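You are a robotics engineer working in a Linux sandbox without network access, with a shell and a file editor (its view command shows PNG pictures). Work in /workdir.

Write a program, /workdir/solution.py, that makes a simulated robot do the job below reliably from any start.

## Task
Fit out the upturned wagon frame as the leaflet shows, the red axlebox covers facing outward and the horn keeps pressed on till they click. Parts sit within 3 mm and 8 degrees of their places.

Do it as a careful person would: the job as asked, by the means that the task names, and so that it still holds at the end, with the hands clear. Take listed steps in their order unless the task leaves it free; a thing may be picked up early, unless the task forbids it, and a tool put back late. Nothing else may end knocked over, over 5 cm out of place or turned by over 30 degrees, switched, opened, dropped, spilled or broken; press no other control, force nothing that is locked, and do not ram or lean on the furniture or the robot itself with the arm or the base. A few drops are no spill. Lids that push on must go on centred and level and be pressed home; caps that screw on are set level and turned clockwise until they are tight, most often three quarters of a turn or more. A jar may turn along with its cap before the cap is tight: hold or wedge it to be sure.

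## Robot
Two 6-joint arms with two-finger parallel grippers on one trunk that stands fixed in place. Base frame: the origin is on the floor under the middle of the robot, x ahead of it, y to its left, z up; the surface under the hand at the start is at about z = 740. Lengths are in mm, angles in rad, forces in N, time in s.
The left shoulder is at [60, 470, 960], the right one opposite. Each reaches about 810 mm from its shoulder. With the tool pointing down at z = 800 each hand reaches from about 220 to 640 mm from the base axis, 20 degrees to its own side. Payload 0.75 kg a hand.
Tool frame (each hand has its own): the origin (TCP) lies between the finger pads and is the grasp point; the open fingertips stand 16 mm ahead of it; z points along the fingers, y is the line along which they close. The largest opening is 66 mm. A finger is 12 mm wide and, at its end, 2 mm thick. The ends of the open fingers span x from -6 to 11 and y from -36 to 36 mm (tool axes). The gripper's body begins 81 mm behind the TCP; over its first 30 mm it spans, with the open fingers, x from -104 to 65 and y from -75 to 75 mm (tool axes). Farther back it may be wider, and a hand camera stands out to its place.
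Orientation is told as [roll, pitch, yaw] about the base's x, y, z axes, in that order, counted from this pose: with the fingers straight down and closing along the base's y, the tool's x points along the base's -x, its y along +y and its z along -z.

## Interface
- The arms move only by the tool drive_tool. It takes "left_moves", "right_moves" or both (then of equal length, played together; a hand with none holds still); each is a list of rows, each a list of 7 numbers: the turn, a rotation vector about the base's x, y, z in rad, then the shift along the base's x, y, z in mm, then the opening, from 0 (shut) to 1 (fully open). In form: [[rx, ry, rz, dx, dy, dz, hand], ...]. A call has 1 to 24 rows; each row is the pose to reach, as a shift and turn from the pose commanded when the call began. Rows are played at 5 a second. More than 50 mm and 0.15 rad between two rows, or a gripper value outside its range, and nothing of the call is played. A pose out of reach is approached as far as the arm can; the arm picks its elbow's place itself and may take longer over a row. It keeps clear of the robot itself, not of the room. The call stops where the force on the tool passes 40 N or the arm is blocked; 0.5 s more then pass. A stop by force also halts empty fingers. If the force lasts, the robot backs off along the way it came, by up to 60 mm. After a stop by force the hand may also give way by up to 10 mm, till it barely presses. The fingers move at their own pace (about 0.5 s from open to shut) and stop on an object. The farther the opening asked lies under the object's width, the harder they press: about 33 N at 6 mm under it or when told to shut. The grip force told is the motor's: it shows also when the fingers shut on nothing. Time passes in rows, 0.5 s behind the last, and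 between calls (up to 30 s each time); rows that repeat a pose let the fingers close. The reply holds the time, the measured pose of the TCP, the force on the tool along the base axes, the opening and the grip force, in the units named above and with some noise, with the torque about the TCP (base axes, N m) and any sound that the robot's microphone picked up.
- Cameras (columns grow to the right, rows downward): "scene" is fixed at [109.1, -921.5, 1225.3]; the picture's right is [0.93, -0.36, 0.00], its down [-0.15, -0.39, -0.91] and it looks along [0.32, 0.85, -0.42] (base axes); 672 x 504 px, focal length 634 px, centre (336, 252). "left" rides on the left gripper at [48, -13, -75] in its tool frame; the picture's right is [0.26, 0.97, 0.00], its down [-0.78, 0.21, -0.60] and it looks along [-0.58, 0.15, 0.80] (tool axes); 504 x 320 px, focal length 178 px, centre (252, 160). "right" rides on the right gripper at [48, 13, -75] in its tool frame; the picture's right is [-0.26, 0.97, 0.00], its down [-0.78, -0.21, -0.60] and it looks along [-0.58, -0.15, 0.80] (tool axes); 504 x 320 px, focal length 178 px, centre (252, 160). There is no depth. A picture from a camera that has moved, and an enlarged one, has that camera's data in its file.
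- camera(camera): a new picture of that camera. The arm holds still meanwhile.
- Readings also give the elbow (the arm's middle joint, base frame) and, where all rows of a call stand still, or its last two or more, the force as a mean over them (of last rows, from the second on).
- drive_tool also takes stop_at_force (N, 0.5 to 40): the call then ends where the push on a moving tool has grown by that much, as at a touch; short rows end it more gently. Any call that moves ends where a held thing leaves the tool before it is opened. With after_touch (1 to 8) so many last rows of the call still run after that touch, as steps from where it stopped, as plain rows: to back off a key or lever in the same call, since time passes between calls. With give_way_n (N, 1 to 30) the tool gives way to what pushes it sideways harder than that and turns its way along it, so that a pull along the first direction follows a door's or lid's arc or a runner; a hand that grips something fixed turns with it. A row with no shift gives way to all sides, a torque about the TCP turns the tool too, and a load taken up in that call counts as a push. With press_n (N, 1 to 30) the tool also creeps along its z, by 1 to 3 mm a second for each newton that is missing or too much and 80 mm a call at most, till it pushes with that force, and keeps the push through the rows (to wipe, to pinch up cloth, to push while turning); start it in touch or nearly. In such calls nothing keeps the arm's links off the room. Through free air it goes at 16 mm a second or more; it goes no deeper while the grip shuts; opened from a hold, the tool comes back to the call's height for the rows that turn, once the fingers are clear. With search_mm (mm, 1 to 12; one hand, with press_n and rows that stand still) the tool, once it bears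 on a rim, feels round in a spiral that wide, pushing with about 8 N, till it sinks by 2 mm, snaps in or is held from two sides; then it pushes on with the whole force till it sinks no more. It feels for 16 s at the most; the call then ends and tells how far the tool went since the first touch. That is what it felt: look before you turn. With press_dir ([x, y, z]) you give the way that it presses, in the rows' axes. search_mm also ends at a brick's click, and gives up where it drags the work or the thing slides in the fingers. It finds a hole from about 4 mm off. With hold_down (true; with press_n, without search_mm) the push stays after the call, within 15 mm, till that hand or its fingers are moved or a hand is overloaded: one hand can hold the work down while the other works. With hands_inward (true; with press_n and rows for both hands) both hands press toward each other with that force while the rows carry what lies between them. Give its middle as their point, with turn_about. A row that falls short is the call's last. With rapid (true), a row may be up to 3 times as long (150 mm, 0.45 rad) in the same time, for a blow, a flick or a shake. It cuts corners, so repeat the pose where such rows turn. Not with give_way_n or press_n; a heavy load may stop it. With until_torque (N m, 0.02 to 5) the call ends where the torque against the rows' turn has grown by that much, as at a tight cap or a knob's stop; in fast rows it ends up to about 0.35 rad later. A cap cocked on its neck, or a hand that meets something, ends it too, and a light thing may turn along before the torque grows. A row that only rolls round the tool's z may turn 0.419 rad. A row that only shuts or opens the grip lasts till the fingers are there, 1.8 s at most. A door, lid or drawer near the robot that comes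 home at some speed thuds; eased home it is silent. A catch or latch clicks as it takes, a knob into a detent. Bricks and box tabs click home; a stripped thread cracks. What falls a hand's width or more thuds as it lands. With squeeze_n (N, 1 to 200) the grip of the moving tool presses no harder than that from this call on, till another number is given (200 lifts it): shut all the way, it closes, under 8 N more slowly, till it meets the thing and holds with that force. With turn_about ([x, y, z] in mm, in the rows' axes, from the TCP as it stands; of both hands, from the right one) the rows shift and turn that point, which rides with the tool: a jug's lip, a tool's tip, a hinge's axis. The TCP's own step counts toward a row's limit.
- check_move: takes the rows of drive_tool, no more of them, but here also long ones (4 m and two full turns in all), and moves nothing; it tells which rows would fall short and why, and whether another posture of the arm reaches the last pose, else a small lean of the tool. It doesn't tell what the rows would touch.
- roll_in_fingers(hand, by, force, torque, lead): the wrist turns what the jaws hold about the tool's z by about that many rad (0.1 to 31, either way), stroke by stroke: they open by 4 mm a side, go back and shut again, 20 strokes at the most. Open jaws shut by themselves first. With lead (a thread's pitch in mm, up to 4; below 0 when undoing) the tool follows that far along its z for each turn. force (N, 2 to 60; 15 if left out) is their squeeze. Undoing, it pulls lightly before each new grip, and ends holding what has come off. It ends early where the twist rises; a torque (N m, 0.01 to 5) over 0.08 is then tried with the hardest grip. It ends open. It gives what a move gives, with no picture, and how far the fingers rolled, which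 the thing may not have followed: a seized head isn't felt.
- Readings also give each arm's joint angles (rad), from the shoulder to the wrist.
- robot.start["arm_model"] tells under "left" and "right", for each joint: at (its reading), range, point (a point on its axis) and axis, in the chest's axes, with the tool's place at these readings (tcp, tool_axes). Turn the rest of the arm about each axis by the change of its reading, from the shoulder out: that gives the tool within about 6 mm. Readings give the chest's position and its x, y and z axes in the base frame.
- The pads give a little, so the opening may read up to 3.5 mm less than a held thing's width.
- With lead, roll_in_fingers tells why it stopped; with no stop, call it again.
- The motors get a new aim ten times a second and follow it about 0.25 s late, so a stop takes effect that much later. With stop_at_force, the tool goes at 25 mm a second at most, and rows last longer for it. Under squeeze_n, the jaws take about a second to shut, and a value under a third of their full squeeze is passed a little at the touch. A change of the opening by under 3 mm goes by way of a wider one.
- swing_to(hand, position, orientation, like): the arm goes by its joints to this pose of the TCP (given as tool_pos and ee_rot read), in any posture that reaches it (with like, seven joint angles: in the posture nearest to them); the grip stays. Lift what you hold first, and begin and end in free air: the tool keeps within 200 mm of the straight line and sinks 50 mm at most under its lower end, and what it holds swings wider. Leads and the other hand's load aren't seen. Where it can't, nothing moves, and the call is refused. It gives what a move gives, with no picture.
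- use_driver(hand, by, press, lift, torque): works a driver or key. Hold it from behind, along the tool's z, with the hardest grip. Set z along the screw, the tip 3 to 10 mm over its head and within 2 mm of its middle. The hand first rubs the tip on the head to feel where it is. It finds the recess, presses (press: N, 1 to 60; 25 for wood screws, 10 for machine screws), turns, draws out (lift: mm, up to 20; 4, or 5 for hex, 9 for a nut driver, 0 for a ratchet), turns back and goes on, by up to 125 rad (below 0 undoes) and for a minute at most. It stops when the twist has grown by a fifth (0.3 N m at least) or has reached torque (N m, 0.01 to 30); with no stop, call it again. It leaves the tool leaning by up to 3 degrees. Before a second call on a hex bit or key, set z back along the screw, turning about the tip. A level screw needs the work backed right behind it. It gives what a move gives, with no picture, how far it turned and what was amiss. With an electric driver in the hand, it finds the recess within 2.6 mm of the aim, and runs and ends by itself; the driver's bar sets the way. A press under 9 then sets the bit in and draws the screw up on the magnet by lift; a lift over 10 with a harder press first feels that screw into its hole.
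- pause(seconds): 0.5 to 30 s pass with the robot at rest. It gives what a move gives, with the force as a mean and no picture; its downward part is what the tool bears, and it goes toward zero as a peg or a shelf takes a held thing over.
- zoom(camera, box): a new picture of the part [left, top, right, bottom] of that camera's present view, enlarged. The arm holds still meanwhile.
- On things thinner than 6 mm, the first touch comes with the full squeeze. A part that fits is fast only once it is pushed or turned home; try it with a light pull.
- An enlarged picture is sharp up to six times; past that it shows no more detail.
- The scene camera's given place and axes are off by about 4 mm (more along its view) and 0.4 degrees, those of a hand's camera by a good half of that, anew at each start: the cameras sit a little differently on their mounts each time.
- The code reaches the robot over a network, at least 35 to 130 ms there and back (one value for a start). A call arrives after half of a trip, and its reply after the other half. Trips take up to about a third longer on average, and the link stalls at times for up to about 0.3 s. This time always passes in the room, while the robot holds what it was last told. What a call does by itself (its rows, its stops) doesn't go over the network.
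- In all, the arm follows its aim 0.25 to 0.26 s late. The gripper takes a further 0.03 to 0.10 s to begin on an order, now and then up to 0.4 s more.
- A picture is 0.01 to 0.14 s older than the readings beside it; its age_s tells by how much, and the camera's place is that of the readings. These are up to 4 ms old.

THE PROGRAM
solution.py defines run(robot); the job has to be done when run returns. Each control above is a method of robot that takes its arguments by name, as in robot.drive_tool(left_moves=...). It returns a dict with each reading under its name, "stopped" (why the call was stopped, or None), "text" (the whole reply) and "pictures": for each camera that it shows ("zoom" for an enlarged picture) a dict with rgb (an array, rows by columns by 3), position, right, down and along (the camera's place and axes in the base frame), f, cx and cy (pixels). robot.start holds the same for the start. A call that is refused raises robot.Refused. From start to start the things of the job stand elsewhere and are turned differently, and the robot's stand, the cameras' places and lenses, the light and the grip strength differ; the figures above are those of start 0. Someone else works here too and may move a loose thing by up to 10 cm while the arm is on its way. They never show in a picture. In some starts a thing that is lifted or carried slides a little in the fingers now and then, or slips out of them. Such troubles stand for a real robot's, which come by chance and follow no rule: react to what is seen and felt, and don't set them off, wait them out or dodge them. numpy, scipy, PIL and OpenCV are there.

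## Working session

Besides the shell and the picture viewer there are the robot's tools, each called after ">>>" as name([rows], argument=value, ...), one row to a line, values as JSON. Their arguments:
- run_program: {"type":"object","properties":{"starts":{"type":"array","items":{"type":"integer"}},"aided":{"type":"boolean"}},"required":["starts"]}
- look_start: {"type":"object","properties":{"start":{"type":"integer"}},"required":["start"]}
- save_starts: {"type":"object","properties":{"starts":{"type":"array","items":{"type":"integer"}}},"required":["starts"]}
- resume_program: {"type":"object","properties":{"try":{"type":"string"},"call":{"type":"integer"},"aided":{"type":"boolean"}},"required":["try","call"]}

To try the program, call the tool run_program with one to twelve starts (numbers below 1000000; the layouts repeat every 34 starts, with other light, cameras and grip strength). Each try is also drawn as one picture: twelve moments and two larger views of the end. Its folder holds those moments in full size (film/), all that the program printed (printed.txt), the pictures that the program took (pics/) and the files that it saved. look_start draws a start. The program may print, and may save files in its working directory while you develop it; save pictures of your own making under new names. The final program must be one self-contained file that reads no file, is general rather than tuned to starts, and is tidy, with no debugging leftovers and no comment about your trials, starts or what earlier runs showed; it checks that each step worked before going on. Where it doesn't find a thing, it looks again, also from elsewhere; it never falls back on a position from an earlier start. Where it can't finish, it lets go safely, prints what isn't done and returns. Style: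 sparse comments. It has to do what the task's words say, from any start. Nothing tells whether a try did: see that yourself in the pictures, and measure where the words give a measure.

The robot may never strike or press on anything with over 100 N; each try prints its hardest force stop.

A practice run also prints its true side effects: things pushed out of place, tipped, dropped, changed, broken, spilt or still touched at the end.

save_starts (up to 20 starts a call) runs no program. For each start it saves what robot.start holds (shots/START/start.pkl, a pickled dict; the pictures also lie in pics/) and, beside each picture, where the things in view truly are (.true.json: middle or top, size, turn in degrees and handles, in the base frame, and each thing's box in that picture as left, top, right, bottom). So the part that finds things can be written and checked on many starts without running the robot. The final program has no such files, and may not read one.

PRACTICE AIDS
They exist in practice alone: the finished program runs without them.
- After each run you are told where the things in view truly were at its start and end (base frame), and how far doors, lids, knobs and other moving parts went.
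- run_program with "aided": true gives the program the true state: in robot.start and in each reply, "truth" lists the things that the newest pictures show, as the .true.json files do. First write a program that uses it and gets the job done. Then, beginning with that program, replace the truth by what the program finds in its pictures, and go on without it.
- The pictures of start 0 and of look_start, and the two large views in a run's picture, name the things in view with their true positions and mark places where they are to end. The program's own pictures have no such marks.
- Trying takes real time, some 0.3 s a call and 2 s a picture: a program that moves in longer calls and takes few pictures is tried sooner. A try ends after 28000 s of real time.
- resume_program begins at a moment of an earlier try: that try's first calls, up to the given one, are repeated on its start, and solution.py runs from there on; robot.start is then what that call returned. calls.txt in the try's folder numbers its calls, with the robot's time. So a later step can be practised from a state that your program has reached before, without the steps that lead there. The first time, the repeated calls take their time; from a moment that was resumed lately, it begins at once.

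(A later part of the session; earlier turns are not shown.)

```bash
cd /workdir; cat src/f_finding.py src/h_worker.py
```

```text
# ---------------------------------------------------------------- finding things

def lattice(x, y, z):
    return box(np.atleast_1d(x), np.atleast_1d(y), np.atleast_1d(z))


def mirrored(*groups):
    return np.vstack([group * [s, t, 1] for group in groups for s, t in SIGNS])


FRAME_MARKS = {
    "red": mirrored(lattice((115, 123), (12, 45, 75), 34)),
    "wood": mirrored(lattice((40, 70, 98), (12, 38), 6), lattice(12, 36, 6)),
    "grey": mirrored(lattice((15, 50, 105), (62, 70), 22), lattice(27, (15, 40), 15)),
    "green": mirrored(lattice((30, 110), 112, 0), lattice(155, (20, 75), 0)),
}
BOARD_MARKS = {
    "wood": mirrored(lattice((30, 90, 145), 105, 10), lattice(145, (20, 60), 10)),
    "green": mirrored(lattice((30, 90, 145), 118, 5), lattice(158, (20, 60, 105), 5)),
}
LEAFLET_MARKS = {
    "white": np.vstack([lattice(0, np.linspace(-205, 205, 9), (8, 297)),
                        lattice(0, (-205, 205), (60, 120, 180, 240))]) @ rot(29 * DEG * Y).T,
    "green black": np.vstack([lattice(0, np.linspace(-205, 205, 9), (-8, 313)),
                              lattice(0, (-221, 221), (20, 90, 160, 230))]) @ rot(29 * DEG * Y).T,
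}


def spot_frame(views, poses, loose=0.0):
    """The frame, by its paints and then by its edges. Loose is for a camera whose pose is not yet known well."""
    T, cost = search(paint_cost(views, FRAME_MARKS, 25), poses, (14, 14, 10 * loose), (3 * loose, 3 * loose, 8))
    prior = belief((20, 20, 0.5 + 20 * loose), (0.15 + 6 * loose, 0.15 + 6 * loose, 10))
    starts = [T, *scatter(np.array([T] * 3), 3 * np.array([1, 1, loose]), 2 * np.array([loose, loose, 1]))]
    return max((fit(FRAME, start, views, prior=prior, reaches=(8, 5, 3, 2)) for start in starts), key=lambda f: f.score)


def spot_board(views, side):
    poses = strewn(1500, (500, 360 * side, TABLE), (140, 180, 0), (-0.7, 0.7))
    T, cost = search(paint_cost(views, BOARD_MARKS, 40), poses, (12, 12, 0), (0, 0, 5), size=150)
    return T if cost < 0.25 else None


def spot_leaflet(views):
    poses = strewn(1500, (700, 0, TABLE), (130, 300, 0), (-0.7, 0.7))
    T, cost = search(paint_cost(views, LEAFLET_MARKS, 60), poses, (15, 15, 0), (0, 0, 5), size=150)
    return T if cost < 0.3 else None


def table_grid(height, lift, step=3.0):
    cells = np.stack(np.meshgrid(np.arange(220, 860, step), np.arange(-700, 700, step), [0.0]), -1)[:, :, 0]
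    cells[..., 2] = height(cells) + lift
    return cells


def vote(views, cells, masks):
    """For a grid of points, the share of the views in whose masks they lie. The last mask tells what a view shows."""
    votes = 0
    for view in views:
        u = view.project(cells)
        steep = (view.eye - cells)[..., 2] > 0.55 * norm(view.eye - cells, axis=2)
        votes += sample(np.float32(masks(view)), u) * (view.shows(u) & steep)[..., None]
    return votes[..., :-1] / (votes[..., -1:] + 0.3)


def spot_wheelsets(views, bench):
    """Wheelsets that stand on their wheels: a steel bar between two red discs."""
    def masks(view):
        shown = view.free & ~view.covered(bench.wagon() + [(LEAFLET, bench.leaflet)], 2.0)
        return np.dstack([view.mask("grey white"), view.mask("red"), shown]) & shown[..., None]

    cells = table_grid(bench.height, 31)
    steel, red = cv2.split(cv2.GaussianBlur(vote(views, cells, masks), (0, 0), 0.7))
    middles = cells[(steel > 0.25) & (bench.inside(cells) > 10)]
    yaws = np.arange(0, 180, 6) * DEG

    def along(votes, x, y):
        offsets = np.vstack([lattice(x, y, 0) @ about_z(yaw).T for yaw in yaws])
        u = (middles[:, None, :2] + offsets[:, :2] - cells[0, 0, :2]) / 3
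        return sample(votes, u).reshape(len(middles), len(yaws), -1).mean(2)

    found = []
    if len(middles):
        discs = np.minimum(*(along(red, x, (-19, -12, 12, 19)) for x in (-46, 46)))
        scores = (along(steel, range(-30, 31, 10), 0) - along(steel, (-15, 0, 15), (-18, 18))) * np.sqrt(discs)
        while scores.max() > 0.17:
            i, k = np.unravel_index(scores.argmax(), scores.shape)
            found.append(pose(middles[i], about_z(yaws[k]) @ rot(90 * DEG * Y)))
            scores[norm(middles - middles[i], axis=1) < 45] = 0
    return found


FAMILIES = (("spring",), ("axlebox",), ("keep", "cylinder", "buffer"))


def families(view, wooden, ignored, grow=3.0):
    """The pixels that look like each family of parts, and last those that could show one."""
    a, b, _ = view.hues
    wood, redness = view.mask("wood"), a + 0.85 * b
    usual = np.median(redness[wood]) if wood.mean() > 0.15 else 0.03
    shiny = (redness > usual + 0.045) & (a > 0.2) & (b < -0.12) | wood & ~view.covered(wooden, 4.0)
    masks = np.dstack([view.mask("blue"), view.mask("bronze") | shiny, view.mask("black grey white"), view.free])
    return masks & (view.free & ~view.covered(ignored, grow))[..., None]


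def blob(view, mask, point, radius):
    """The part of the mask that hangs together near the point."""
    middle = view.project(point)
    scale = norm(view.project(point + view.T[:3, 0]) - middle)
    y, x = np.indices(mask.shape)
    away = np.hypot(x - middle[0], y - middle[1]) / scale
    mask = cv2.morphologyEx(np.uint8(mask), cv2.MORPH_OPEN, np.ones((3, 3))) > 0
    joined = cv2.dilate(np.uint8(mask), np.ones((int(2.5 * scale) + 1,) * 2))
    _, labels = cv2.connectedComponents(joined)
    weights = np.bincount(labels[mask], np.exp(-(away[mask] / radius) ** 2), 1)
    return mask & (labels == weights.argmax()) & (weights.max() > 4 * scale ** 2)


def filled(mask):
    """The mask's convex hull."""
    mask = np.uint8(mask)
    return (cv2.fillConvexPoly(mask, cv2.convexHull(cv2.findNonZero(mask)), 1) if mask.any() else mask) > 0


def likeness(kind, T):
    """Numbers that are equal for poses in which a part looks the same."""
    x, y, z = T[:3, :3].T
    either = {"spring": z, "wheelset": z, "keep": x}.get(kind, 0 * z)
    return np.r_[np.outer(either, either).ravel(), z * (kind not in ("spring", "wheelset")), y * (kind == "axlebox")]


def distinct(kind, poses, apart):
    marks, kept = np.array([likeness(kind, T) for T in poses]), []
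    for i in range(len(poses)):
        if (norm(marks[kept] - marks[i], axis=1) > apart).all():
            kept.append(i)
    return kept


SILHOUETTES = dict(SHAPES, buffer=Shape([(solid.corners, solid.paint) for solid in SHAPES["buffer"].solids[:4]]))
CUBE = Rotation.create_group("O").as_matrix()
RESTING = {kind: poses[distinct(kind, poses, 0.1)] for kind in SHAPES
           for poses in [np.array([pose(-(SHAPES[kind].hull @ R[2]).min() * Z, about_z(a * DEG) @ R)
                                   for R in CUBE for a in (0, 22.5, 45, 67.5)])]}


def cover_agrees(T, views):
    """From -1 to 1: whether the red in the pictures is where this pose of an axlebox has its cover."""
    cover, hits, total = SHAPES["axlebox"].solids[2], 0, 30
    for view in views:
        y, x = np.nonzero(view.mask("red")[::2, ::2])
        eye, rays = at(inv(T), view.eye), view.rays(2 * np.c_[x, y]) @ T[:3, :3]
        near = rays[norm(np.cross(unit(rays), eye), axis=1) < 17]
        hits += 2 * np.isfinite(cover.entry(eye, near, 0.7)).sum() - len(near)
        total += len(near)
    return hits / total


def bolts_agree(T, views):
    """From -1 to 1: whether the pictures are busy where this pose of a keep has its bolts, and on no other face."""
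    def busy(place, facing):
        votes = []
        for view, side in itertools.product(views, (1, -1)):
            rim, eye = lathe((2.2, 8.2), (2.9, 7.5), n=16) + side * 14.4 * X, at(inv(place), view.eye)
            u = view.project(at(place, rim))
            shown = view.sees(u) & (SHAPES["keep"].solids[0].entry(eye, rim - eye) > 1)
            if shown.mean() > 0.5 and unit(eye)[2] > facing:
                patch = np.log(sample(view.smooth, u[shown, None] + 2 * AROUND[::4]).mean(2) + 12)
                votes.append(np.clip(np.quantile(np.ptp(patch, axis=1), 0.4) / 0.1 - 1, -1, 1))
        return np.sum(votes) / (len(votes) + 1)

    return max(busy(T, -1) - max(0, *(busy(T @ pose(R=rot(a * DEG * X)), 0.6) for a in (90, 180, 270))), -1)


def agreement(kind, T, views):
    check = {"axlebox": cover_agrees, "keep": bolts_agree}.get(kind)
    return check(T, views) if check else 0.8


def silhouette(view, family, point, bench, others):
    """The extent of the part near the point."""
    masks = families(view, bench.wooden(), others, 1.0)
    mask, shown = masks[..., family], masks[..., 3]
    if family == 1:
        mask = mask | view.mask("red")
    if family == 2:
        light = view.hues[2]
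        tops = view.covered([(BOARD_TOP, T) for T in bench.boards.values()] + [(FLOOR, bench.frame)])
        for ground, paint in ((tops, "wood"), (~tops, "green")):
            if view.mask(paint).mean() > 0.05:
                mask = mask | ground & (light < 0.45 * np.median(light[view.mask(paint)]))
        inside = bench.inside(view.on_level(np.indices(view.size).T, TABLE))
        table = ndimage.binary_erosion(filled(ndimage.binary_opening(view.mask("green"), iterations=2)), iterations=3)
        shown = shown & (table & (inside > -10) | (inside > 20))
        shown &= tops | ~view.covered(bench.wooden(), 1.5) | masks[..., 2] & (light > 40)
    return extent(view, blob(view, mask & shown, point, 12), ~shown)


def locate(kinds, views, point, bench, others):
    """The kind and pose of the part that the views show near the point, and a score."""
    family = next(i for i, members in enumerate(FAMILIES) if kinds[0] in members)
    extents = [silhouette(view, family, point, bench, others) for view in views]
    if min(valid.mean() for _, valid in extents) < 0.3:
        return None, Fit(pose(point))
    options = []
    for kind in kinds:
        poses = RESTING[kind].copy()
        poses[:, :3, 3] += [*point[:2], bench.height(point)]
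        poses, misses = fit_outline(SILHOUETTES[kind], poses, views, extents, belief((15, 15, 5), 12))
        order = np.argsort(misses)
        own = [(misses[i] + 0.3 * (0.8 - agreement(kind, poses[i], views)), kind, poses[i])
               for i in order[distinct(kind, poses[order], 0.25)][:20]]
        options += sorted(own, key=lambda option: option[0])[:max(8 // len(kinds), 4)]
    options.sort(key=lambda option: option[0])
    if family == 0:
        return "spring", Fit(options[0][2], 1 - 0.7 * options[0][0])
    results, blockers = [], [(*other, 0.5) for other in others]
    for miss, kind, T in options:
        if miss < options[0][0] + 0.5 or max(found.score for _, found in results) < 0.55:
            results.append((kind, fit(SHAPES[kind], T, views, blockers, reaches=(14, 9, 6, 4, 2), slack=0.2, gap=4)))
    for _ in range(10):
        kind, best = max(results, key=lambda result: result[1].score)
        if best.score > 0.68:
            break
        T = scatter(best.T[None], 1.2, 4)[0]
        results.append((kind, fit(SHAPES[kind], T, views, blockers, reaches=(9, 6, 4, 2), slack=0.4, gap=4)))
    if kind == "keep":
        results = [(kind, fit(SHAPES[kind], best.T @ pose(R=rot(a * DEG * X)), views, blockers, reaches=(4, 2), slack=0.2))
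                   for a in (0, 90, 180, 270)]
    for kind, found in results:
        found.score += 0.25 * (agreement(kind, found.T, views) - 0.8) - 0.08 * (found.T[2, 2] < -0.7)
    return max(results, key=lambda result: result[1].score)


def refit_spring(T, view, others, prior):
    """The score tells how well the blue patch fills the spring's shape."""
    hidden = view.covered([*view.fingers, *others], 0.4, norm(T[:3, 3] - view.eye) + 6, step=2)
    hidden |= ~view.covered([(SHAPES["spring"], T)], 4.5)
    mask = ndimage.binary_opening(PAINTS["blue"](*view.hues) & ~hidden, np.ones((3, 3)))
    if not mask.any():
        return Fit(T)
    T = fit_outline(SHAPES["spring"], T[None], [view], [extent(view, mask, hidden)], 4 * prior)[0][0]
    patch = filled(mask)[~hidden]
    shape = view.covered([(SHAPES["spring"], T)], step=2)[~hidden]
    return Fit(T, (patch & shape).sum() ** 3 / (shape.sum() ** 2 * patch.sum() + 1))


def refit(kind, T, views, others, prior, slack=0.001):
    """A part that should be near this pose; it is looked for farther around if it isn't."""
    if kind == "spring":
        return refit_spring(T, views[-1], others, prior)
    spread = np.diag(np.linalg.inv(prior)) ** 0.5
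    blockers = [(*other, 0.2) for other in others]
    scale = max(view.f / norm(T[:3, 3] - view.eye) for view in views)
    reaches = np.geomspace(max(3 * scale, 6), 2, 4)
    best = Fit(T)
    for start in [T, *scatter(np.array([T] * 12), 1.5 * spread[:3], 1.5 * spread[3:] / DEG)]:
        found = fit(SHAPES[kind], start, views, blockers, prior, reaches, anchor=T, slack=slack)
        best = max(best, found, key=lambda f: f.score)
        if best.score > 0.66:
            break
    return best


def clues(views, bench):
    """A grid over the table, and how strongly the views show each family of parts there."""
    cells, ignored = table_grid(bench.height, 8), bench.known()
    votes = vote(views, cells, lambda view: families(view, bench.wooden(), ignored)) * np.float32([2.2, 1.3, 1])
    votes[bench.inside(cells) < 0] = 0
    votes[bench.inside(cells) < 12, 2] = 0
    return cells, cv2.GaussianBlur(votes, (0, 0), 1.7)


def table_outline(views):
    """The sides of the table top, as lines."""
    cells = np.stack(np.meshgrid(np.arange(150, 950, 4.0), np.arange(-800, 800, 4.0), [TABLE]), -1)[:, :, 0]
    votes = np.zeros(cells.shape[:2])
    for view in views:
        u = view.project(cells)
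        votes += sample(np.float32(2.0 * view.mask("green") - view.free), u) * view.shows(u)
    blobs, _ = ndimage.label(ndimage.binary_opening(votes > 0, iterations=1))
    sizes = np.bincount(blobs.ravel())
    return ConvexHull(cells[(blobs > 0) & (sizes[blobs] > 300)][:, :2]).equations
# ---------------------------------------------------------------- moving about and looking

SPANS = {"spring": 50, "axlebox": 65, "keep": 80, "cylinder": 80, "buffer": 85, "wheelset": 180}


class Scout:
    """Moves the arms through free air and keeps the picture of the bench up to date."""

    def __init__(self, robot):
        self.robot = robot
        self.arms = [Arm(robot, "left"), Arm(robot, "right")]
        self.bench, self.busy = Bench(), self.arms[0]

    def room(self, arm, T, things):
        load = [at(arm.load.T, SKINS[arm.load.kind])] if arm.load else []
        return gap(at(T, np.vstack([PALM_SKIN, finger_skin(arm.width), *load])), things)

    def route(self, arm, goal):
        """The lowest way to the goal that stays clear of everything."""
        start, things = arm.T, self.bench.things()
        ends = [(T[:3, 3], self.room(arm, T, things) - 1.5) for T in (start, goal)]

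        def clear(q):
            T = arm.forward(q + arm.offsets)
            return self.room(arm, T, things) >= min(16, *(room + 0.15 * norm(T[:3, 3] - p) for p, room in ends))

        for height in (0, 70, 100, 130, 170, 220, 280):
            back = max(height - 170, 0) * X
            stops = [start] + [arm.drawn_in(shifted(T, (TABLE + height - T[2, 3]) * Z - back))
                               for T in (start, goal) if T[2, 3] < TABLE + height] + [goal]
            legs = [arm.path(a, b, 32, 7) for a, b in zip(stops, stops[1:])]
            if all(clear(q) for leg in legs for q in leg):
                return [q for leg in legs for q in leg + leg[-1:]][:-1]
        raise Trouble(f"no clear way for the {arm.name} arm")

    def park(self, arm):
        home = pose((290, 540 * arm.side, 1000), DOWN)
        if norm(arm.T[:3, 3] - home[:3, 3]) > 50:
            self.busy = arm
            arm.follow(self.route(arm, home))

    def go(self, arm, goal, opening=None):
        for other in self.arms:
            if other is not arm:
                self.park(other)
        self.busy = arm
        if opening and opening != arm.opening:
            arm.jaws(opening)
        arm.follow(self.route(arm, goal))

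    def facing(self, arm, point, distance, turn=0.0, lean=0.0, sway=0.0):
        """A pose from which the camera sees the point beside the fingertips."""
        R = about_z(heading(point - arm.shoulder)) @ rot([sway * DEG, -lean * DEG, 0]) @ about_z(turn * DEG) @ DOWN
        return pose(point - R @ (arm.mount[:3, 3] + distance * unit(np.array([-0.25, 0.06 * arm.side, 1]))), R)

    def face(self, arm, point, distance, turn=0.0, lean=0.0):
        for more, tilt in sorted(itertools.product((0, 50, 100), range(-20, 65, 4)),
                                 key=lambda option: option[0] + abs(option[1] - lean)):
            T = self.facing(arm, point, distance + more, turn, tilt)
            if arm.reaches(T, 15) and self.room(arm, T, self.bench.things()) > 18:
                return self.go(arm, T)
        raise Trouble(f"the {arm.name} camera can't get there")

    def viewpoint(self, arm, point, distance, earlier=(), without=None):
        """A pose near the present one with a free sight of the point, well apart from earlier views."""
        options, things = [], self.bench.things(without)
        for more, turn, lean, sway in itertools.product((0, 50, 110), (0, 50, -50, 100, -100), (-12, 0, 15, 30, 45),
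                                                        (0, 20, -20, 35, -35)):
            T = self.facing(arm, point, distance + more, turn, lean, sway)
            if arm.reaches(T, 10):
                sight = at(T, arm.mount[:3, 3]) - point
                alike = sum(max(0, 42 * DEG - angle(sight, view.eye - point)) for view in earlier)
                options.append((6 * alike + 2 * angle(sight, Z) ** 2 + 0.4 * norm(arm.joints(T) - arm.q) + more / 50, T))
        marks, best = point + circle(7, 4, 6), (np.inf, None)
        for cost, T in sorted(options, key=lambda option: option[0]):
            if cost < best[0] and self.room(arm, T, things) > 15:
                eye = at(T, arm.mount[:3, 3])
                hidden = np.any([shape.hides(at(inv(place), eye), at(inv(place), marks)) for shape, place in things], 0)
                best = min(best, (cost + 3 * hidden.mean(), T), key=lambda option: option[0])
        if best[1] is None:
            raise Trouble(f"the {arm.name} camera can't get there")
        return best[1]

    def sight_frame(self, arm):
        """Looks for the frame before the arm is calibrated."""
        for x, y, turn in ((490, 0, 40), (480, 140, 20), (480, -140, 60), (400, 0, 0), (580, 0, 40)):
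            self.face(arm, np.array([x, y, TABLE]), 400, turn * arm.side, 20)
            picture = arm.look().source
            arm.gains = white_balance(picture["rgb"])
            view = arm.view(picture)
            found = spot_frame([view], strewn(8000, (520, 0, TABLE), (230, 320, 10)), 1.0)
            if found.score > 0.6 and found.count > 350:
                return view, found
        raise Trouble("the wagon frame is not to be seen")

    def calibrate(self):
        """Finds the cameras' mounts and the joints' offsets from views of the frame."""
        sightings, targets = [], {}
        for arm in self.arms:
            first, found = self.sight_frame(arm)
            views, readings, fingers = [first], [], []
            for distance, turn, lean in ((260, 0, 25), (230, -70, 0), (300, 0, 0), (230, 75, 0), (300, 130, 0)):
                self.face(arm, found.T[:3, 3] + 30 * Z, distance, turn * arm.side, lean)
                readings.append(arm.rest(1.0))
                views.append(arm.look())
                if abs(turn) < 100:
                    fingers.append(arm.look(first.centre - [0, 10], 2.5))
            fit_told(arm, readings, views[1:])
            if fit_mount(arm, fingers).score < 0.8:
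                raise Trouble(f"the {arm.name} fingers are not to be seen")
            if found.T[:3, 0] @ targets.setdefault("frame", found.T)[:3, 0] < 0:
                found.T = found.T @ pose(R=about_z(np.pi))
            for k, old in enumerate(views):
                view = arm.view(old.source)
                guesses = scatter(np.array([targets["frame"] if k else found.T] * 300), 5, 1)
                sightings.append((arm, view, "frame", spot_frame([view], guesses, 0.5)))
                misses = fit_offsets(sightings, targets)
        if (misses > 15).sum() > 1 or max(abs(arm.offsets[0]) for arm in self.arms) > 4.5 * DEG:
            raise Trouble("the views of the frame don't agree")
        self.bench.frame = targets["frame"]
        return [sighting[:2] for sighting in sightings]

    def recalibrate(self, shots):
        """Refines the calibration with the boards, which lie at other reaches than the frame."""
        targets = {"frame": self.bench.frame, **self.bench.boards}
        for _ in range(2):
            sightings = []
            for arm, old in shots:
                view = arm.view(old.source)
                for name, shape in (("frame", FRAME), (arm.name, BOARD)):
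                    if norm(view.eye - targets[name][:3, 3]) < 480:
                        found = fit(shape, targets[name], [view], prior=belief(3, 0.5), reaches=(4, 2))
                        if found.score > 0.6 and found.count > 60:
                            sightings.append((arm, view, name, found))
            fit_offsets(sightings, targets)
        self.bench.frame, self.bench.boards = targets.pop("frame"), targets

    def sweep(self, arm, vary=0.0):
        """Pictures of this arm's half of the table: whole ones and enlarged ones."""
        whole, enlarged = [], []
        for x, y, lean in ((350, 120, 0), (455, 150, 0), (540, 180, 6), (600, 220, 20),
                           (600, 420, 20), (550, 420, 3), (455, 420, 0), (350, 400, 0)):
            dx, dy, turn = RANDOM.uniform(-1, 1, 3) * vary * (45, 60, 0.5)
            self.go(arm, arm.drawn_in(pose((x + dx, (y + dy) * arm.side, 1015), rot([0, -lean * DEG, turn]) @ DOWN)), OPEN)
            whole.append(arm.look())
            enlarged += [arm.look((u, 0), 2) for u in (0, whole[0].size[0])]
        return [(arm, view) for view in whole], [(arm, view) for view in enlarged]

    def map_fixtures(self, whole):
        bench, views = self.bench, [view for _, view in whole]
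        for arm in {arm for arm, _ in whole}:
            board = spot_board([view for by, view in whole if by is arm], arm.side)
            if board is not None:
                bench.boards[arm.name] = board
        if bench.leaflet is None:
            bench.leaflet, bench.outline = spot_leaflet(views), table_outline(views)
        if bench.leaflet is None or len(bench.boards) < 2:
            raise Trouble("the boards or the leaflet are not to be seen")

    def nearest(self, point):
        return min(self.arms, key=lambda arm: norm(point - arm.shoulder) + 60 * arm.side)

    def inspect(self, kinds, T, arm=None):
        """Looks at a spot from two or more sides and notes the part that is there."""
        bench, point, views = self.bench, T[:3, 3], []
        arm = arm or self.nearest(point)
        span = max(SPANS[kind] for kind in kinds)
        others = bench.known()
        while len(views) < 4:
            self.go(arm, self.viewpoint(arm, point, 150 + 0.4 * span, views), OPEN)
            views.append(arm.look_at(point, span))
            if len(views) < 2:
                continue
            if "wheelset" in kinds:
                kind, found = "wheelset", refit("wheelset", T, views[-2:], others, belief((4, 4, 2), (1, 1, 4)), 0.2)
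            else:
                kind, found = locate(kinds, views[-2:], point, bench, others)
            trace("inspect", kind, found.score, found.T[:3, 3], angle(found.T[:3, 2], Z) / DEG)
            if found.score > 0.55:
                return bench.add(kind, found.T)
            if kind is None and len(views) > 2:
                break
        return None

    def survey(self, arms, shots=None, vary=0.0):
        """Looks over the table for all parts whose place isn't known."""
        bench, whole, enlarged = self.bench, [], []
        for arm in arms:
            more = self.sweep(arm, vary)
            whole, enlarged = whole + more[0], enlarged + more[1]
        if shots:
            self.map_fixtures(whole)
            self.recalibrate(shots + whole)
        views = [arm.view(view.source) for arm, view in enlarged]
        for T in spot_wheelsets(views, bench) if bench.missing("wheelset") else ():
            if clearance(T[None, :3, 3], bench.loose()) > 5:
                self.inspect(("wheelset",), T)
        cells, votes = clues(views, bench)
        while True:
            spots = []
            for family, kinds in enumerate(FAMILIES):
                own = votes[..., family]
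                for _ in range(sum(max(bench.missing(kind), 0) for kind in kinds)):
                    if own.max() > 0.33:
                        near = norm(cells - cells.reshape(-1, 3)[own.argmax()], axis=2) < (15, 22, 32)[family]
                        blobs = ndimage.label(near & (own > 0.5 * own.max()))[0]
                        spots.append((cells[blobs == blobs.flat[own.argmax()]].mean(0), kinds))
                        own[near] = 0
            if not spots:
                return
            for point, kinds in sorted(spots, key=lambda spot: -spot[0][1]):
                if clearance(point[None], bench.loose()) > 2:
                    self.inspect(kinds, pose(point))
```

```bash
cd /workdir; cat src/i_grips.py src/i_room.py
```

```text
# ---------------------------------------------------------------- choosing grips

TIP = np.array([3.4, 0, 16])


class Grip:
    """The tool's pose on a part: the fingers close along an axis and reach past a point by some depth."""

    def __init__(self, point, closing, tilt, depth, width, cost=0.0):
        along = rot(tilt * DEG * closing) @ -Z
        R = np.c_[np.cross(closing, along), closing, along]
        self.T, self.width, self.cost = pose(point - R @ (TIP - depth * Z), R), width, cost
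        self.point = np.array(point, float)


def spins(step, flips):
    return np.array([pose(R=about_z(a * DEG) @ rot(flip * DEG * X)) for a in range(0, 360, step) for flip in flips])


ANY_TILT = range(-180, 180, 9)
GRIPS = {
    "spring": [Grip(0 * Z, Y, tilt, depth, 11.5, cost)
               for tilt in range(-90, 91, 9) for depth, cost in ((5, 0), (3, 0.5), (1.5, 1.5))],
    "cylinder": [Grip(z * Z, Y, tilt, 4.5, 32, cost) for tilt in ANY_TILT for z, cost in ((1, 0), (4, 0.4))],
    "axlebox": [Grip(1.3 * Y, s * closing, tilt, depth, width, cost) for closing, width in ((Y, 18.6), (X, 27))
                for s in (1, -1) for tilt in ANY_TILT for depth, cost in ((5.5, 0), (3, 0.8))],
    "keep": [Grip(z * Z, closing, tilt, depth, width, cost) for closing, width in ((Y, 12), (X, 44))
             for tilt in ANY_TILT for z, depth, cost in ((1, 4, 0), (1.5, 3, 0.5), (1, 1, 1.5), (0, 1.5, 1.5))],
    "buffer": [Grip(z * Z, Y, s * (90 + tilt), 5, 16, (tilt / 15) ** 2 + cost) for z, cost in ((2, 0), (4.5, 0.2))
               for s in (1, -1) for tilt in (-45, -30, -15, -8, 0, 8, 15, 30, 45)],
    "wheelset": [Grip(0 * Z, Y, 90 + tilt, 10, 12) for tilt in (-16, -8, 0, 8, 16)],
}
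SYMMETRIES = {"spring": spins(15, (0, 180)), "cylinder": spins(15, (0,)), "axlebox": spins(360, (0,)),
              "keep": spins(180, (0,)), "buffer": spins(6, (0,)), "wheelset": spins(6, (0, 180))}
ROUND = ("spring", "cylinder", "buffer", "wheelset")


def matched(kind, T, place):
    """The pose that fills the place and is turned least from T."""
    if kind in ROUND:
        axis = place[:3, 2] * (-1 if kind in ("spring", "wheelset") and place[:3, 2] @ T[:3, 2] < 0 else 1)
        return pose(place[:3, 3], rot(unit(np.cross(T[:3, 2], axis)) * angle(T[:3, 2], axis)) @ T[:3, :3])
    return max(place @ SYMMETRIES[kind], key=lambda option: option[:3, 0] @ T[:3, 0])


class Stand:
    """A pose of the tool at a part, and how far the fingers open there."""

    def __init__(self, cost=np.inf, T=None, opening=OPEN):
        self.cost, self.T, self.opening = cost, T, opening
        self.place = None


class Plan:
    def __init__(self, cost=np.inf, arm=None, part=None, grip=None, pick=None, put=None):
        self.cost, self.arm, self.part, self.grip, self.pick, self.put = cost, arm, part, grip, pick, put


def snugness(T, width, things):
    """A cost for how little room the hand has, and how far to open it."""
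    best, shut = (np.inf, OPEN), at(T, finger_skin(width - 1))
    if gap(at(T, PALM_SKIN), things, 8) > 5:
        for slack, more in ((14, 0), (8, 0.4), (5, 1.5)):
            room = gap(at(T, finger_skin(width + slack)), things, 4)
            if room > 0.6:
                best = min(best, (more + 0.7 * max(0, 2.9 - room) ** 2, width + slack))
            if not -3.5 < room < 2.5:
                break
    room = min(clearance(shut + up * Z, things, 4) for up in (5, 17, 29)) if best[0] < np.inf else 0
    return (best[0] + max(0, 3.8 - room) ** 2 if room > 1.2 else np.inf), best[1]


def best_stand(arm, poses, costs, widths, things, limit, approach=0 * Z):
    best = Stand()
    for i in np.argsort(costs):
        if costs[i] >= min(best.cost, limit):
            break
        if arm.reaches(poses[i], 3) and all(arm.reaches(shifted(poses[i], by)) for by in (40 * Z, approach)):
            cost, opening = snugness(poses[i], widths[i], things)
            if costs[i] + cost < best.cost:
                best = Stand(costs[i] + cost, poses[i], opening)
    return best


def plan_move(arm, part, goals, bench, penalties=0.0, care=1.0, limit=25.0, approach=0 * Z):
    """The best way for an arm to bring a part to one of the goals with a single grip."""
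    starts, skews = part.T @ SYMMETRIES[part.kind], np.zeros(len(SYMMETRIES[part.kind]))
    if part.kind not in ROUND:
        skews = np.repeat([0, 13, -13, 26, -26], len(starts)) * DEG
        starts = pose(part.middle) @ turns(np.outer(skews, Z)) @ pose(-part.middle) @ np.tile(starts, (5, 1, 1))
    options, things = [], bench.things(part)
    for grip in GRIPS[part.kind]:
        picks, puts = starts @ grip.T, goals @ grip.T
        first = arm.strain(picks) + abs(skews) / (5 * DEG) + 3 * picks[:, 2, 1] ** 2
        second = care * arm.strain(puts) + penalties
        options.append((grip.cost + first.min() + second.min(), grip, picks, first, puts, second))
    best = Plan()
    for least, grip, picks, first, puts, second in sorted(options, key=lambda option: option[0]):
        spare = min(best.cost, limit) - least
        if not spare > 0:
            break
        put = best_stand(arm, puts, second, np.full(len(puts), grip.width), things, second.min() + spare, approach)
        pick = best_stand(arm, picks, first, grip.width + 28 * abs(skews), things,
                          first.min() + spare + second.min() - put.cost)
        if grip.cost + pick.cost + put.cost < best.cost:
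            best = Plan(grip.cost + pick.cost + put.cost, arm, part, grip, pick, put)
            put.place = put.T @ inv(grip.T)
    return best
# ---------------------------------------------------------------- choosing places on the table

def rim(x, y, step=16):
    return mirrored(lattice(np.arange(x, 0, -step), y, 0), lattice(x, np.arange(y, 0, -step), 0))


FOOTPRINT = np.vstack([rim(END, 78), mirrored(lattice(142, 0, 0))])
BUFFER_ROOM = mirrored(lattice((140, 158, 176, 194), (30, 58), 0))
HEADSTOCK, TRAIL = 119.0, 270.0
TOW_GRIPS = {end: np.array([Grip(np.array([end * HEADSTOCK, y, 26]), s * X, tilt, 10, 12).T
                            for y in (18, -18) for s in (1, -1) for tilt in range(-45, 46, 9)]) for end in (1, -1)}


def spread(poses, points):
    """The points under each of many poses."""
    return points @ poses[:, :3, :3].transpose(0, 2, 1) + poses[:, None, :3, 3]


def towed(frames, ends, shifts):
    """Where the frames get to when one headstock is drawn along a line and the other end trails."""
    axes = frames[:, :3, 0] * ends[:, None]
    askew = wrap(heading(axes.T) - heading(shifts.T))
    out = turns(np.outer(2 * np.arctan(np.tan(askew / 2) * np.exp(-norm(shifts, axis=1) / TRAIL)) - askew, Z)) @ frames
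    out[:, :3, 3] = frames[:, :3, 3] + shifts + HEADSTOCK * (axes - out[:, :3, 0] * ends[:, None])
    return out


def tow_path(frame, end, shift):
    shares = np.linspace(0, 1, 2 + int(norm(shift) / 7))
    return towed(np.array([frame] * len(shares)), np.full(len(shares), end), np.outer(shares, shift))


def beside(frames, points):
    """How far each point lies from the room that the wagon takes up in each pose."""
    local = abs(spread(np.linalg.inv(frames), points)[..., :2])
    return np.minimum(*(norm(np.maximum(local - half, 0), axis=2) for half in ((END, 78), (165, 58))))


def in_the_way(bench, path):
    rooms = [beside(path, at(part.T, part.shape.bounds)).min(1) for part in bench.parts]
    return [part for part, room in zip(bench.parts, rooms) if room.min() < min(18, room[0]) or room[-1] < 30]


@cache
def leans(kind, index):
    """For each way that the tool can lean as it fills a place: a cost, and its position and axis on the frame."""
    if index:
        mirror = np.diag([*np.where(PLACES[kind][index][:2, 3] < 0, -1, 1), 1, 1])
        return [(cost, mirror @ T) for cost, T in leans(kind, 0)]
    frame, best = pose(TABLE * Z), {}
    things = [(FRAME, frame)] + [(SHAPES[other], frame @ T) for other in ORDER[:ORDER.index(kind)] for T in PLACES[other]]
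    for grip in sorted(GRIPS[kind], key=lambda grip: grip.cost):
        for T in PLACES[kind][0] @ SYMMETRIES[kind] @ grip.T:
            lean = tuple(np.round(6 * T[:2, 2]))
            least = best.get(lean, (5,))[0]
            if T[2, 2] < -0.65 and grip.cost < least - 0.3:
                cost = grip.cost + snugness(frame @ T, grip.width, things)[0]
                if cost < least:
                    best[lean] = cost, T
    return list(best.values())


def effort(frames, arm, kind, index):
    """How awkward it is to fill a place, for each of many poses of the frame."""
    way, stops = way_in(kind, PLACES[kind][index]), (0, HOVER[kind] + 10) if kind == "buffer" else (0,)
    return np.min([cost + np.max([arm.strain(frames @ shifted(T, -back * way)) for back in stops], 0)
                   for cost, T in leans(kind, index)], 0)


def plan_tow(bench, arms, jobs, urge, count=6000):
    """Up to three tows that make the weighted jobs easier: for each the end to hold and the frame's path."""
    def free(frames, points):
        W = spread(frames, points)
        sheet = at(inv(bench.leaflet), W)
        return np.min([bench.off_boards(W), np.maximum(-sheet[..., 0], abs(sheet[..., 1]) - 212) - 25,
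                       bench.inside(W) + 40, W[..., 0] - TRUNK + 40], 0).min(1)

    def cost(frames):
        W = spread(frames, needed)
        total = (np.maximum(70 + at(inv(bench.leaflet), W)[..., 0].max(1), 0) / 25) ** 2
        total += 4 * ((np.maximum(60 - bench.inside(W), 0) / 30) ** 2).mean(1)
        for (arm, kind, index), weight in jobs.items():
            total += weight * np.minimum(effort(frames, arm, kind, index), 12)
        return total

    now, buffers = bench.frame[None], [kind for kind, _ in bench.fitted].count("buffer")
    body = np.vstack([FOOTPRINT, BUFFER_ROOM[abs(BUFFER_ROOM[:, 0]) < (160 if buffers else 0)]])
    needed = body if buffers == 4 else np.vstack([FOOTPRINT, BUFFER_ROOM])
    ends, shifts = RANDOM.choice((1, -1), (3, count)), RANDOM.normal(size=(3, count, 3)) * [100, 100, 0]
    stops, margin = np.tile(now, (4, count, 1, 1)), min(free(now, body)[0] - 1, 8)
    costs, options = np.zeros(count), []
    for leg in range(3):
        stops[leg + 1] = towed(stops[leg], ends[leg], shifts[leg])
        costs += np.where(free(stops[leg + 1], body) > margin, 1.2 + norm(shifts[leg], axis=1) / 200, np.inf)
        for end in (1, -1):
            own = (ends[leg] == end) & np.isfinite(costs)
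            costs[own] += 0.3 * np.min([np.maximum(*(arm.strain(frames[own] @ grip) for frames in stops[leg:leg + 2]))
                                        for arm in arms for grip in TOW_GRIPS[end][1:10]], 0)
        sound = np.flatnonzero(np.isfinite(costs))
        if not len(sound):
            break
        final = sound[free(stops[leg + 1, sound], needed) > 12]
        crowd = (beside(stops[leg + 1, final], np.array([part.middle for part in bench.parts])) < 45).sum(1)
        options += [(total, stops[:leg + 1, i], ends[:leg + 1, i], shifts[:leg + 1, i])
                    for total, i in zip(costs[final] + cost(stops[leg + 1, final]) + 0.7 * crowd, final)]
        drawn = RANDOM.choice(sound, count)
        stops, costs = stops[:, drawn], costs[drawn]
        ends, shifts = (np.concatenate([legs[:leg + 1, drawn], legs[leg + 1:]]) for legs in (ends, shifts))
    present = cost(now)[0] + urge - 1 + 20 * (free(now, needed)[0] < 2 and buffers < 4)
    for _, *legs in sorted((option for option in options if option[0] < present), key=lambda option: option[0]):
        tows = [(end, tow_path(frame, end, shift)) for frame, end, shift in zip(*legs)]
        if all(free(path, body).min() > margin for _, path in tows):
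            return tows
    return []


def set_down_poses(bench, part, arm, index, frames):
    """Poses on the table, clear of these poses of the frame, and how awkward it would be to go on from each."""
    kind, cells = part.kind, table_grid(bench.height, 0, 20).reshape(-1, 3)
    room = np.min([shape.distance(at(inv(T), cells + 14 * Z), 200) for shape, T in bench.fixtures()[2:] + bench.loose(part)]
                  + [beside(frames, cells).min(0) - 15, bench.inside(cells) - 25, abs(bench.off_boards(cells)) + 32], 0)
    room -= norm(part.shape.hull, axis=1).max()
    tools = np.tile(pose(R=DOWN), (len(cells), 1, 1))
    tools[:, :3, 3] = cells + 20 * Z
    costs = np.minimum(arm.strain(tools), norm(cells - arm.shoulder, axis=1) / 100)
    costs += norm(cells - part.middle, axis=1) / 300 + (np.maximum(60 - room, 0) / 25) ** 2
    costs[(room < 36) | (cells[:, 0] < TRUNK + 70)] = np.inf
    stances = np.array([pose(-(part.shape.hull @ R[2]).min() * Z, about_z(a * DEG) @ R) for R in CUBE for a in range(0, 90, 15)])
    stances = stances[stances[:, 2, 3] < max(18, stances[:, 2, 3].min() + 1)]
    last = min(leans(kind, index), key=lambda lean: min(lean[0] + arm.strain(frames[-1:] @ lean[1])[0], 20) + lean[1][2, 2])[1]
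    grips = SYMMETRIES[kind] @ inv(PLACES[kind][index]) @ last
    poses, penalties = [], []
    while len(poses) < 12 and np.isfinite(costs.min()):
        spot = cells[costs.argmin()]
        poses.append(pose(spot) @ stances)
        direct = arm.strain((poses[-1][:, None] @ grips).reshape(-1, 4, 4)).reshape(len(stances), -1).min(1)
        halfway = poses[-1].copy()
        halfway[:, :3, 2] = -unit(1.01 * Z + stances[:, :3, 2])
        penalties.append(costs.min() + np.minimum(1.5 * direct, 11 + np.minimum(arm.strain(halfway), 5) + 9 * (stances[:, 2, 2] < -0.5)))
        costs[norm(cells - spot, axis=1) < 70] = np.inf
    if not poses:
        raise Trouble("no room on the table")
    return np.vstack(poses), np.concatenate(penalties)
```

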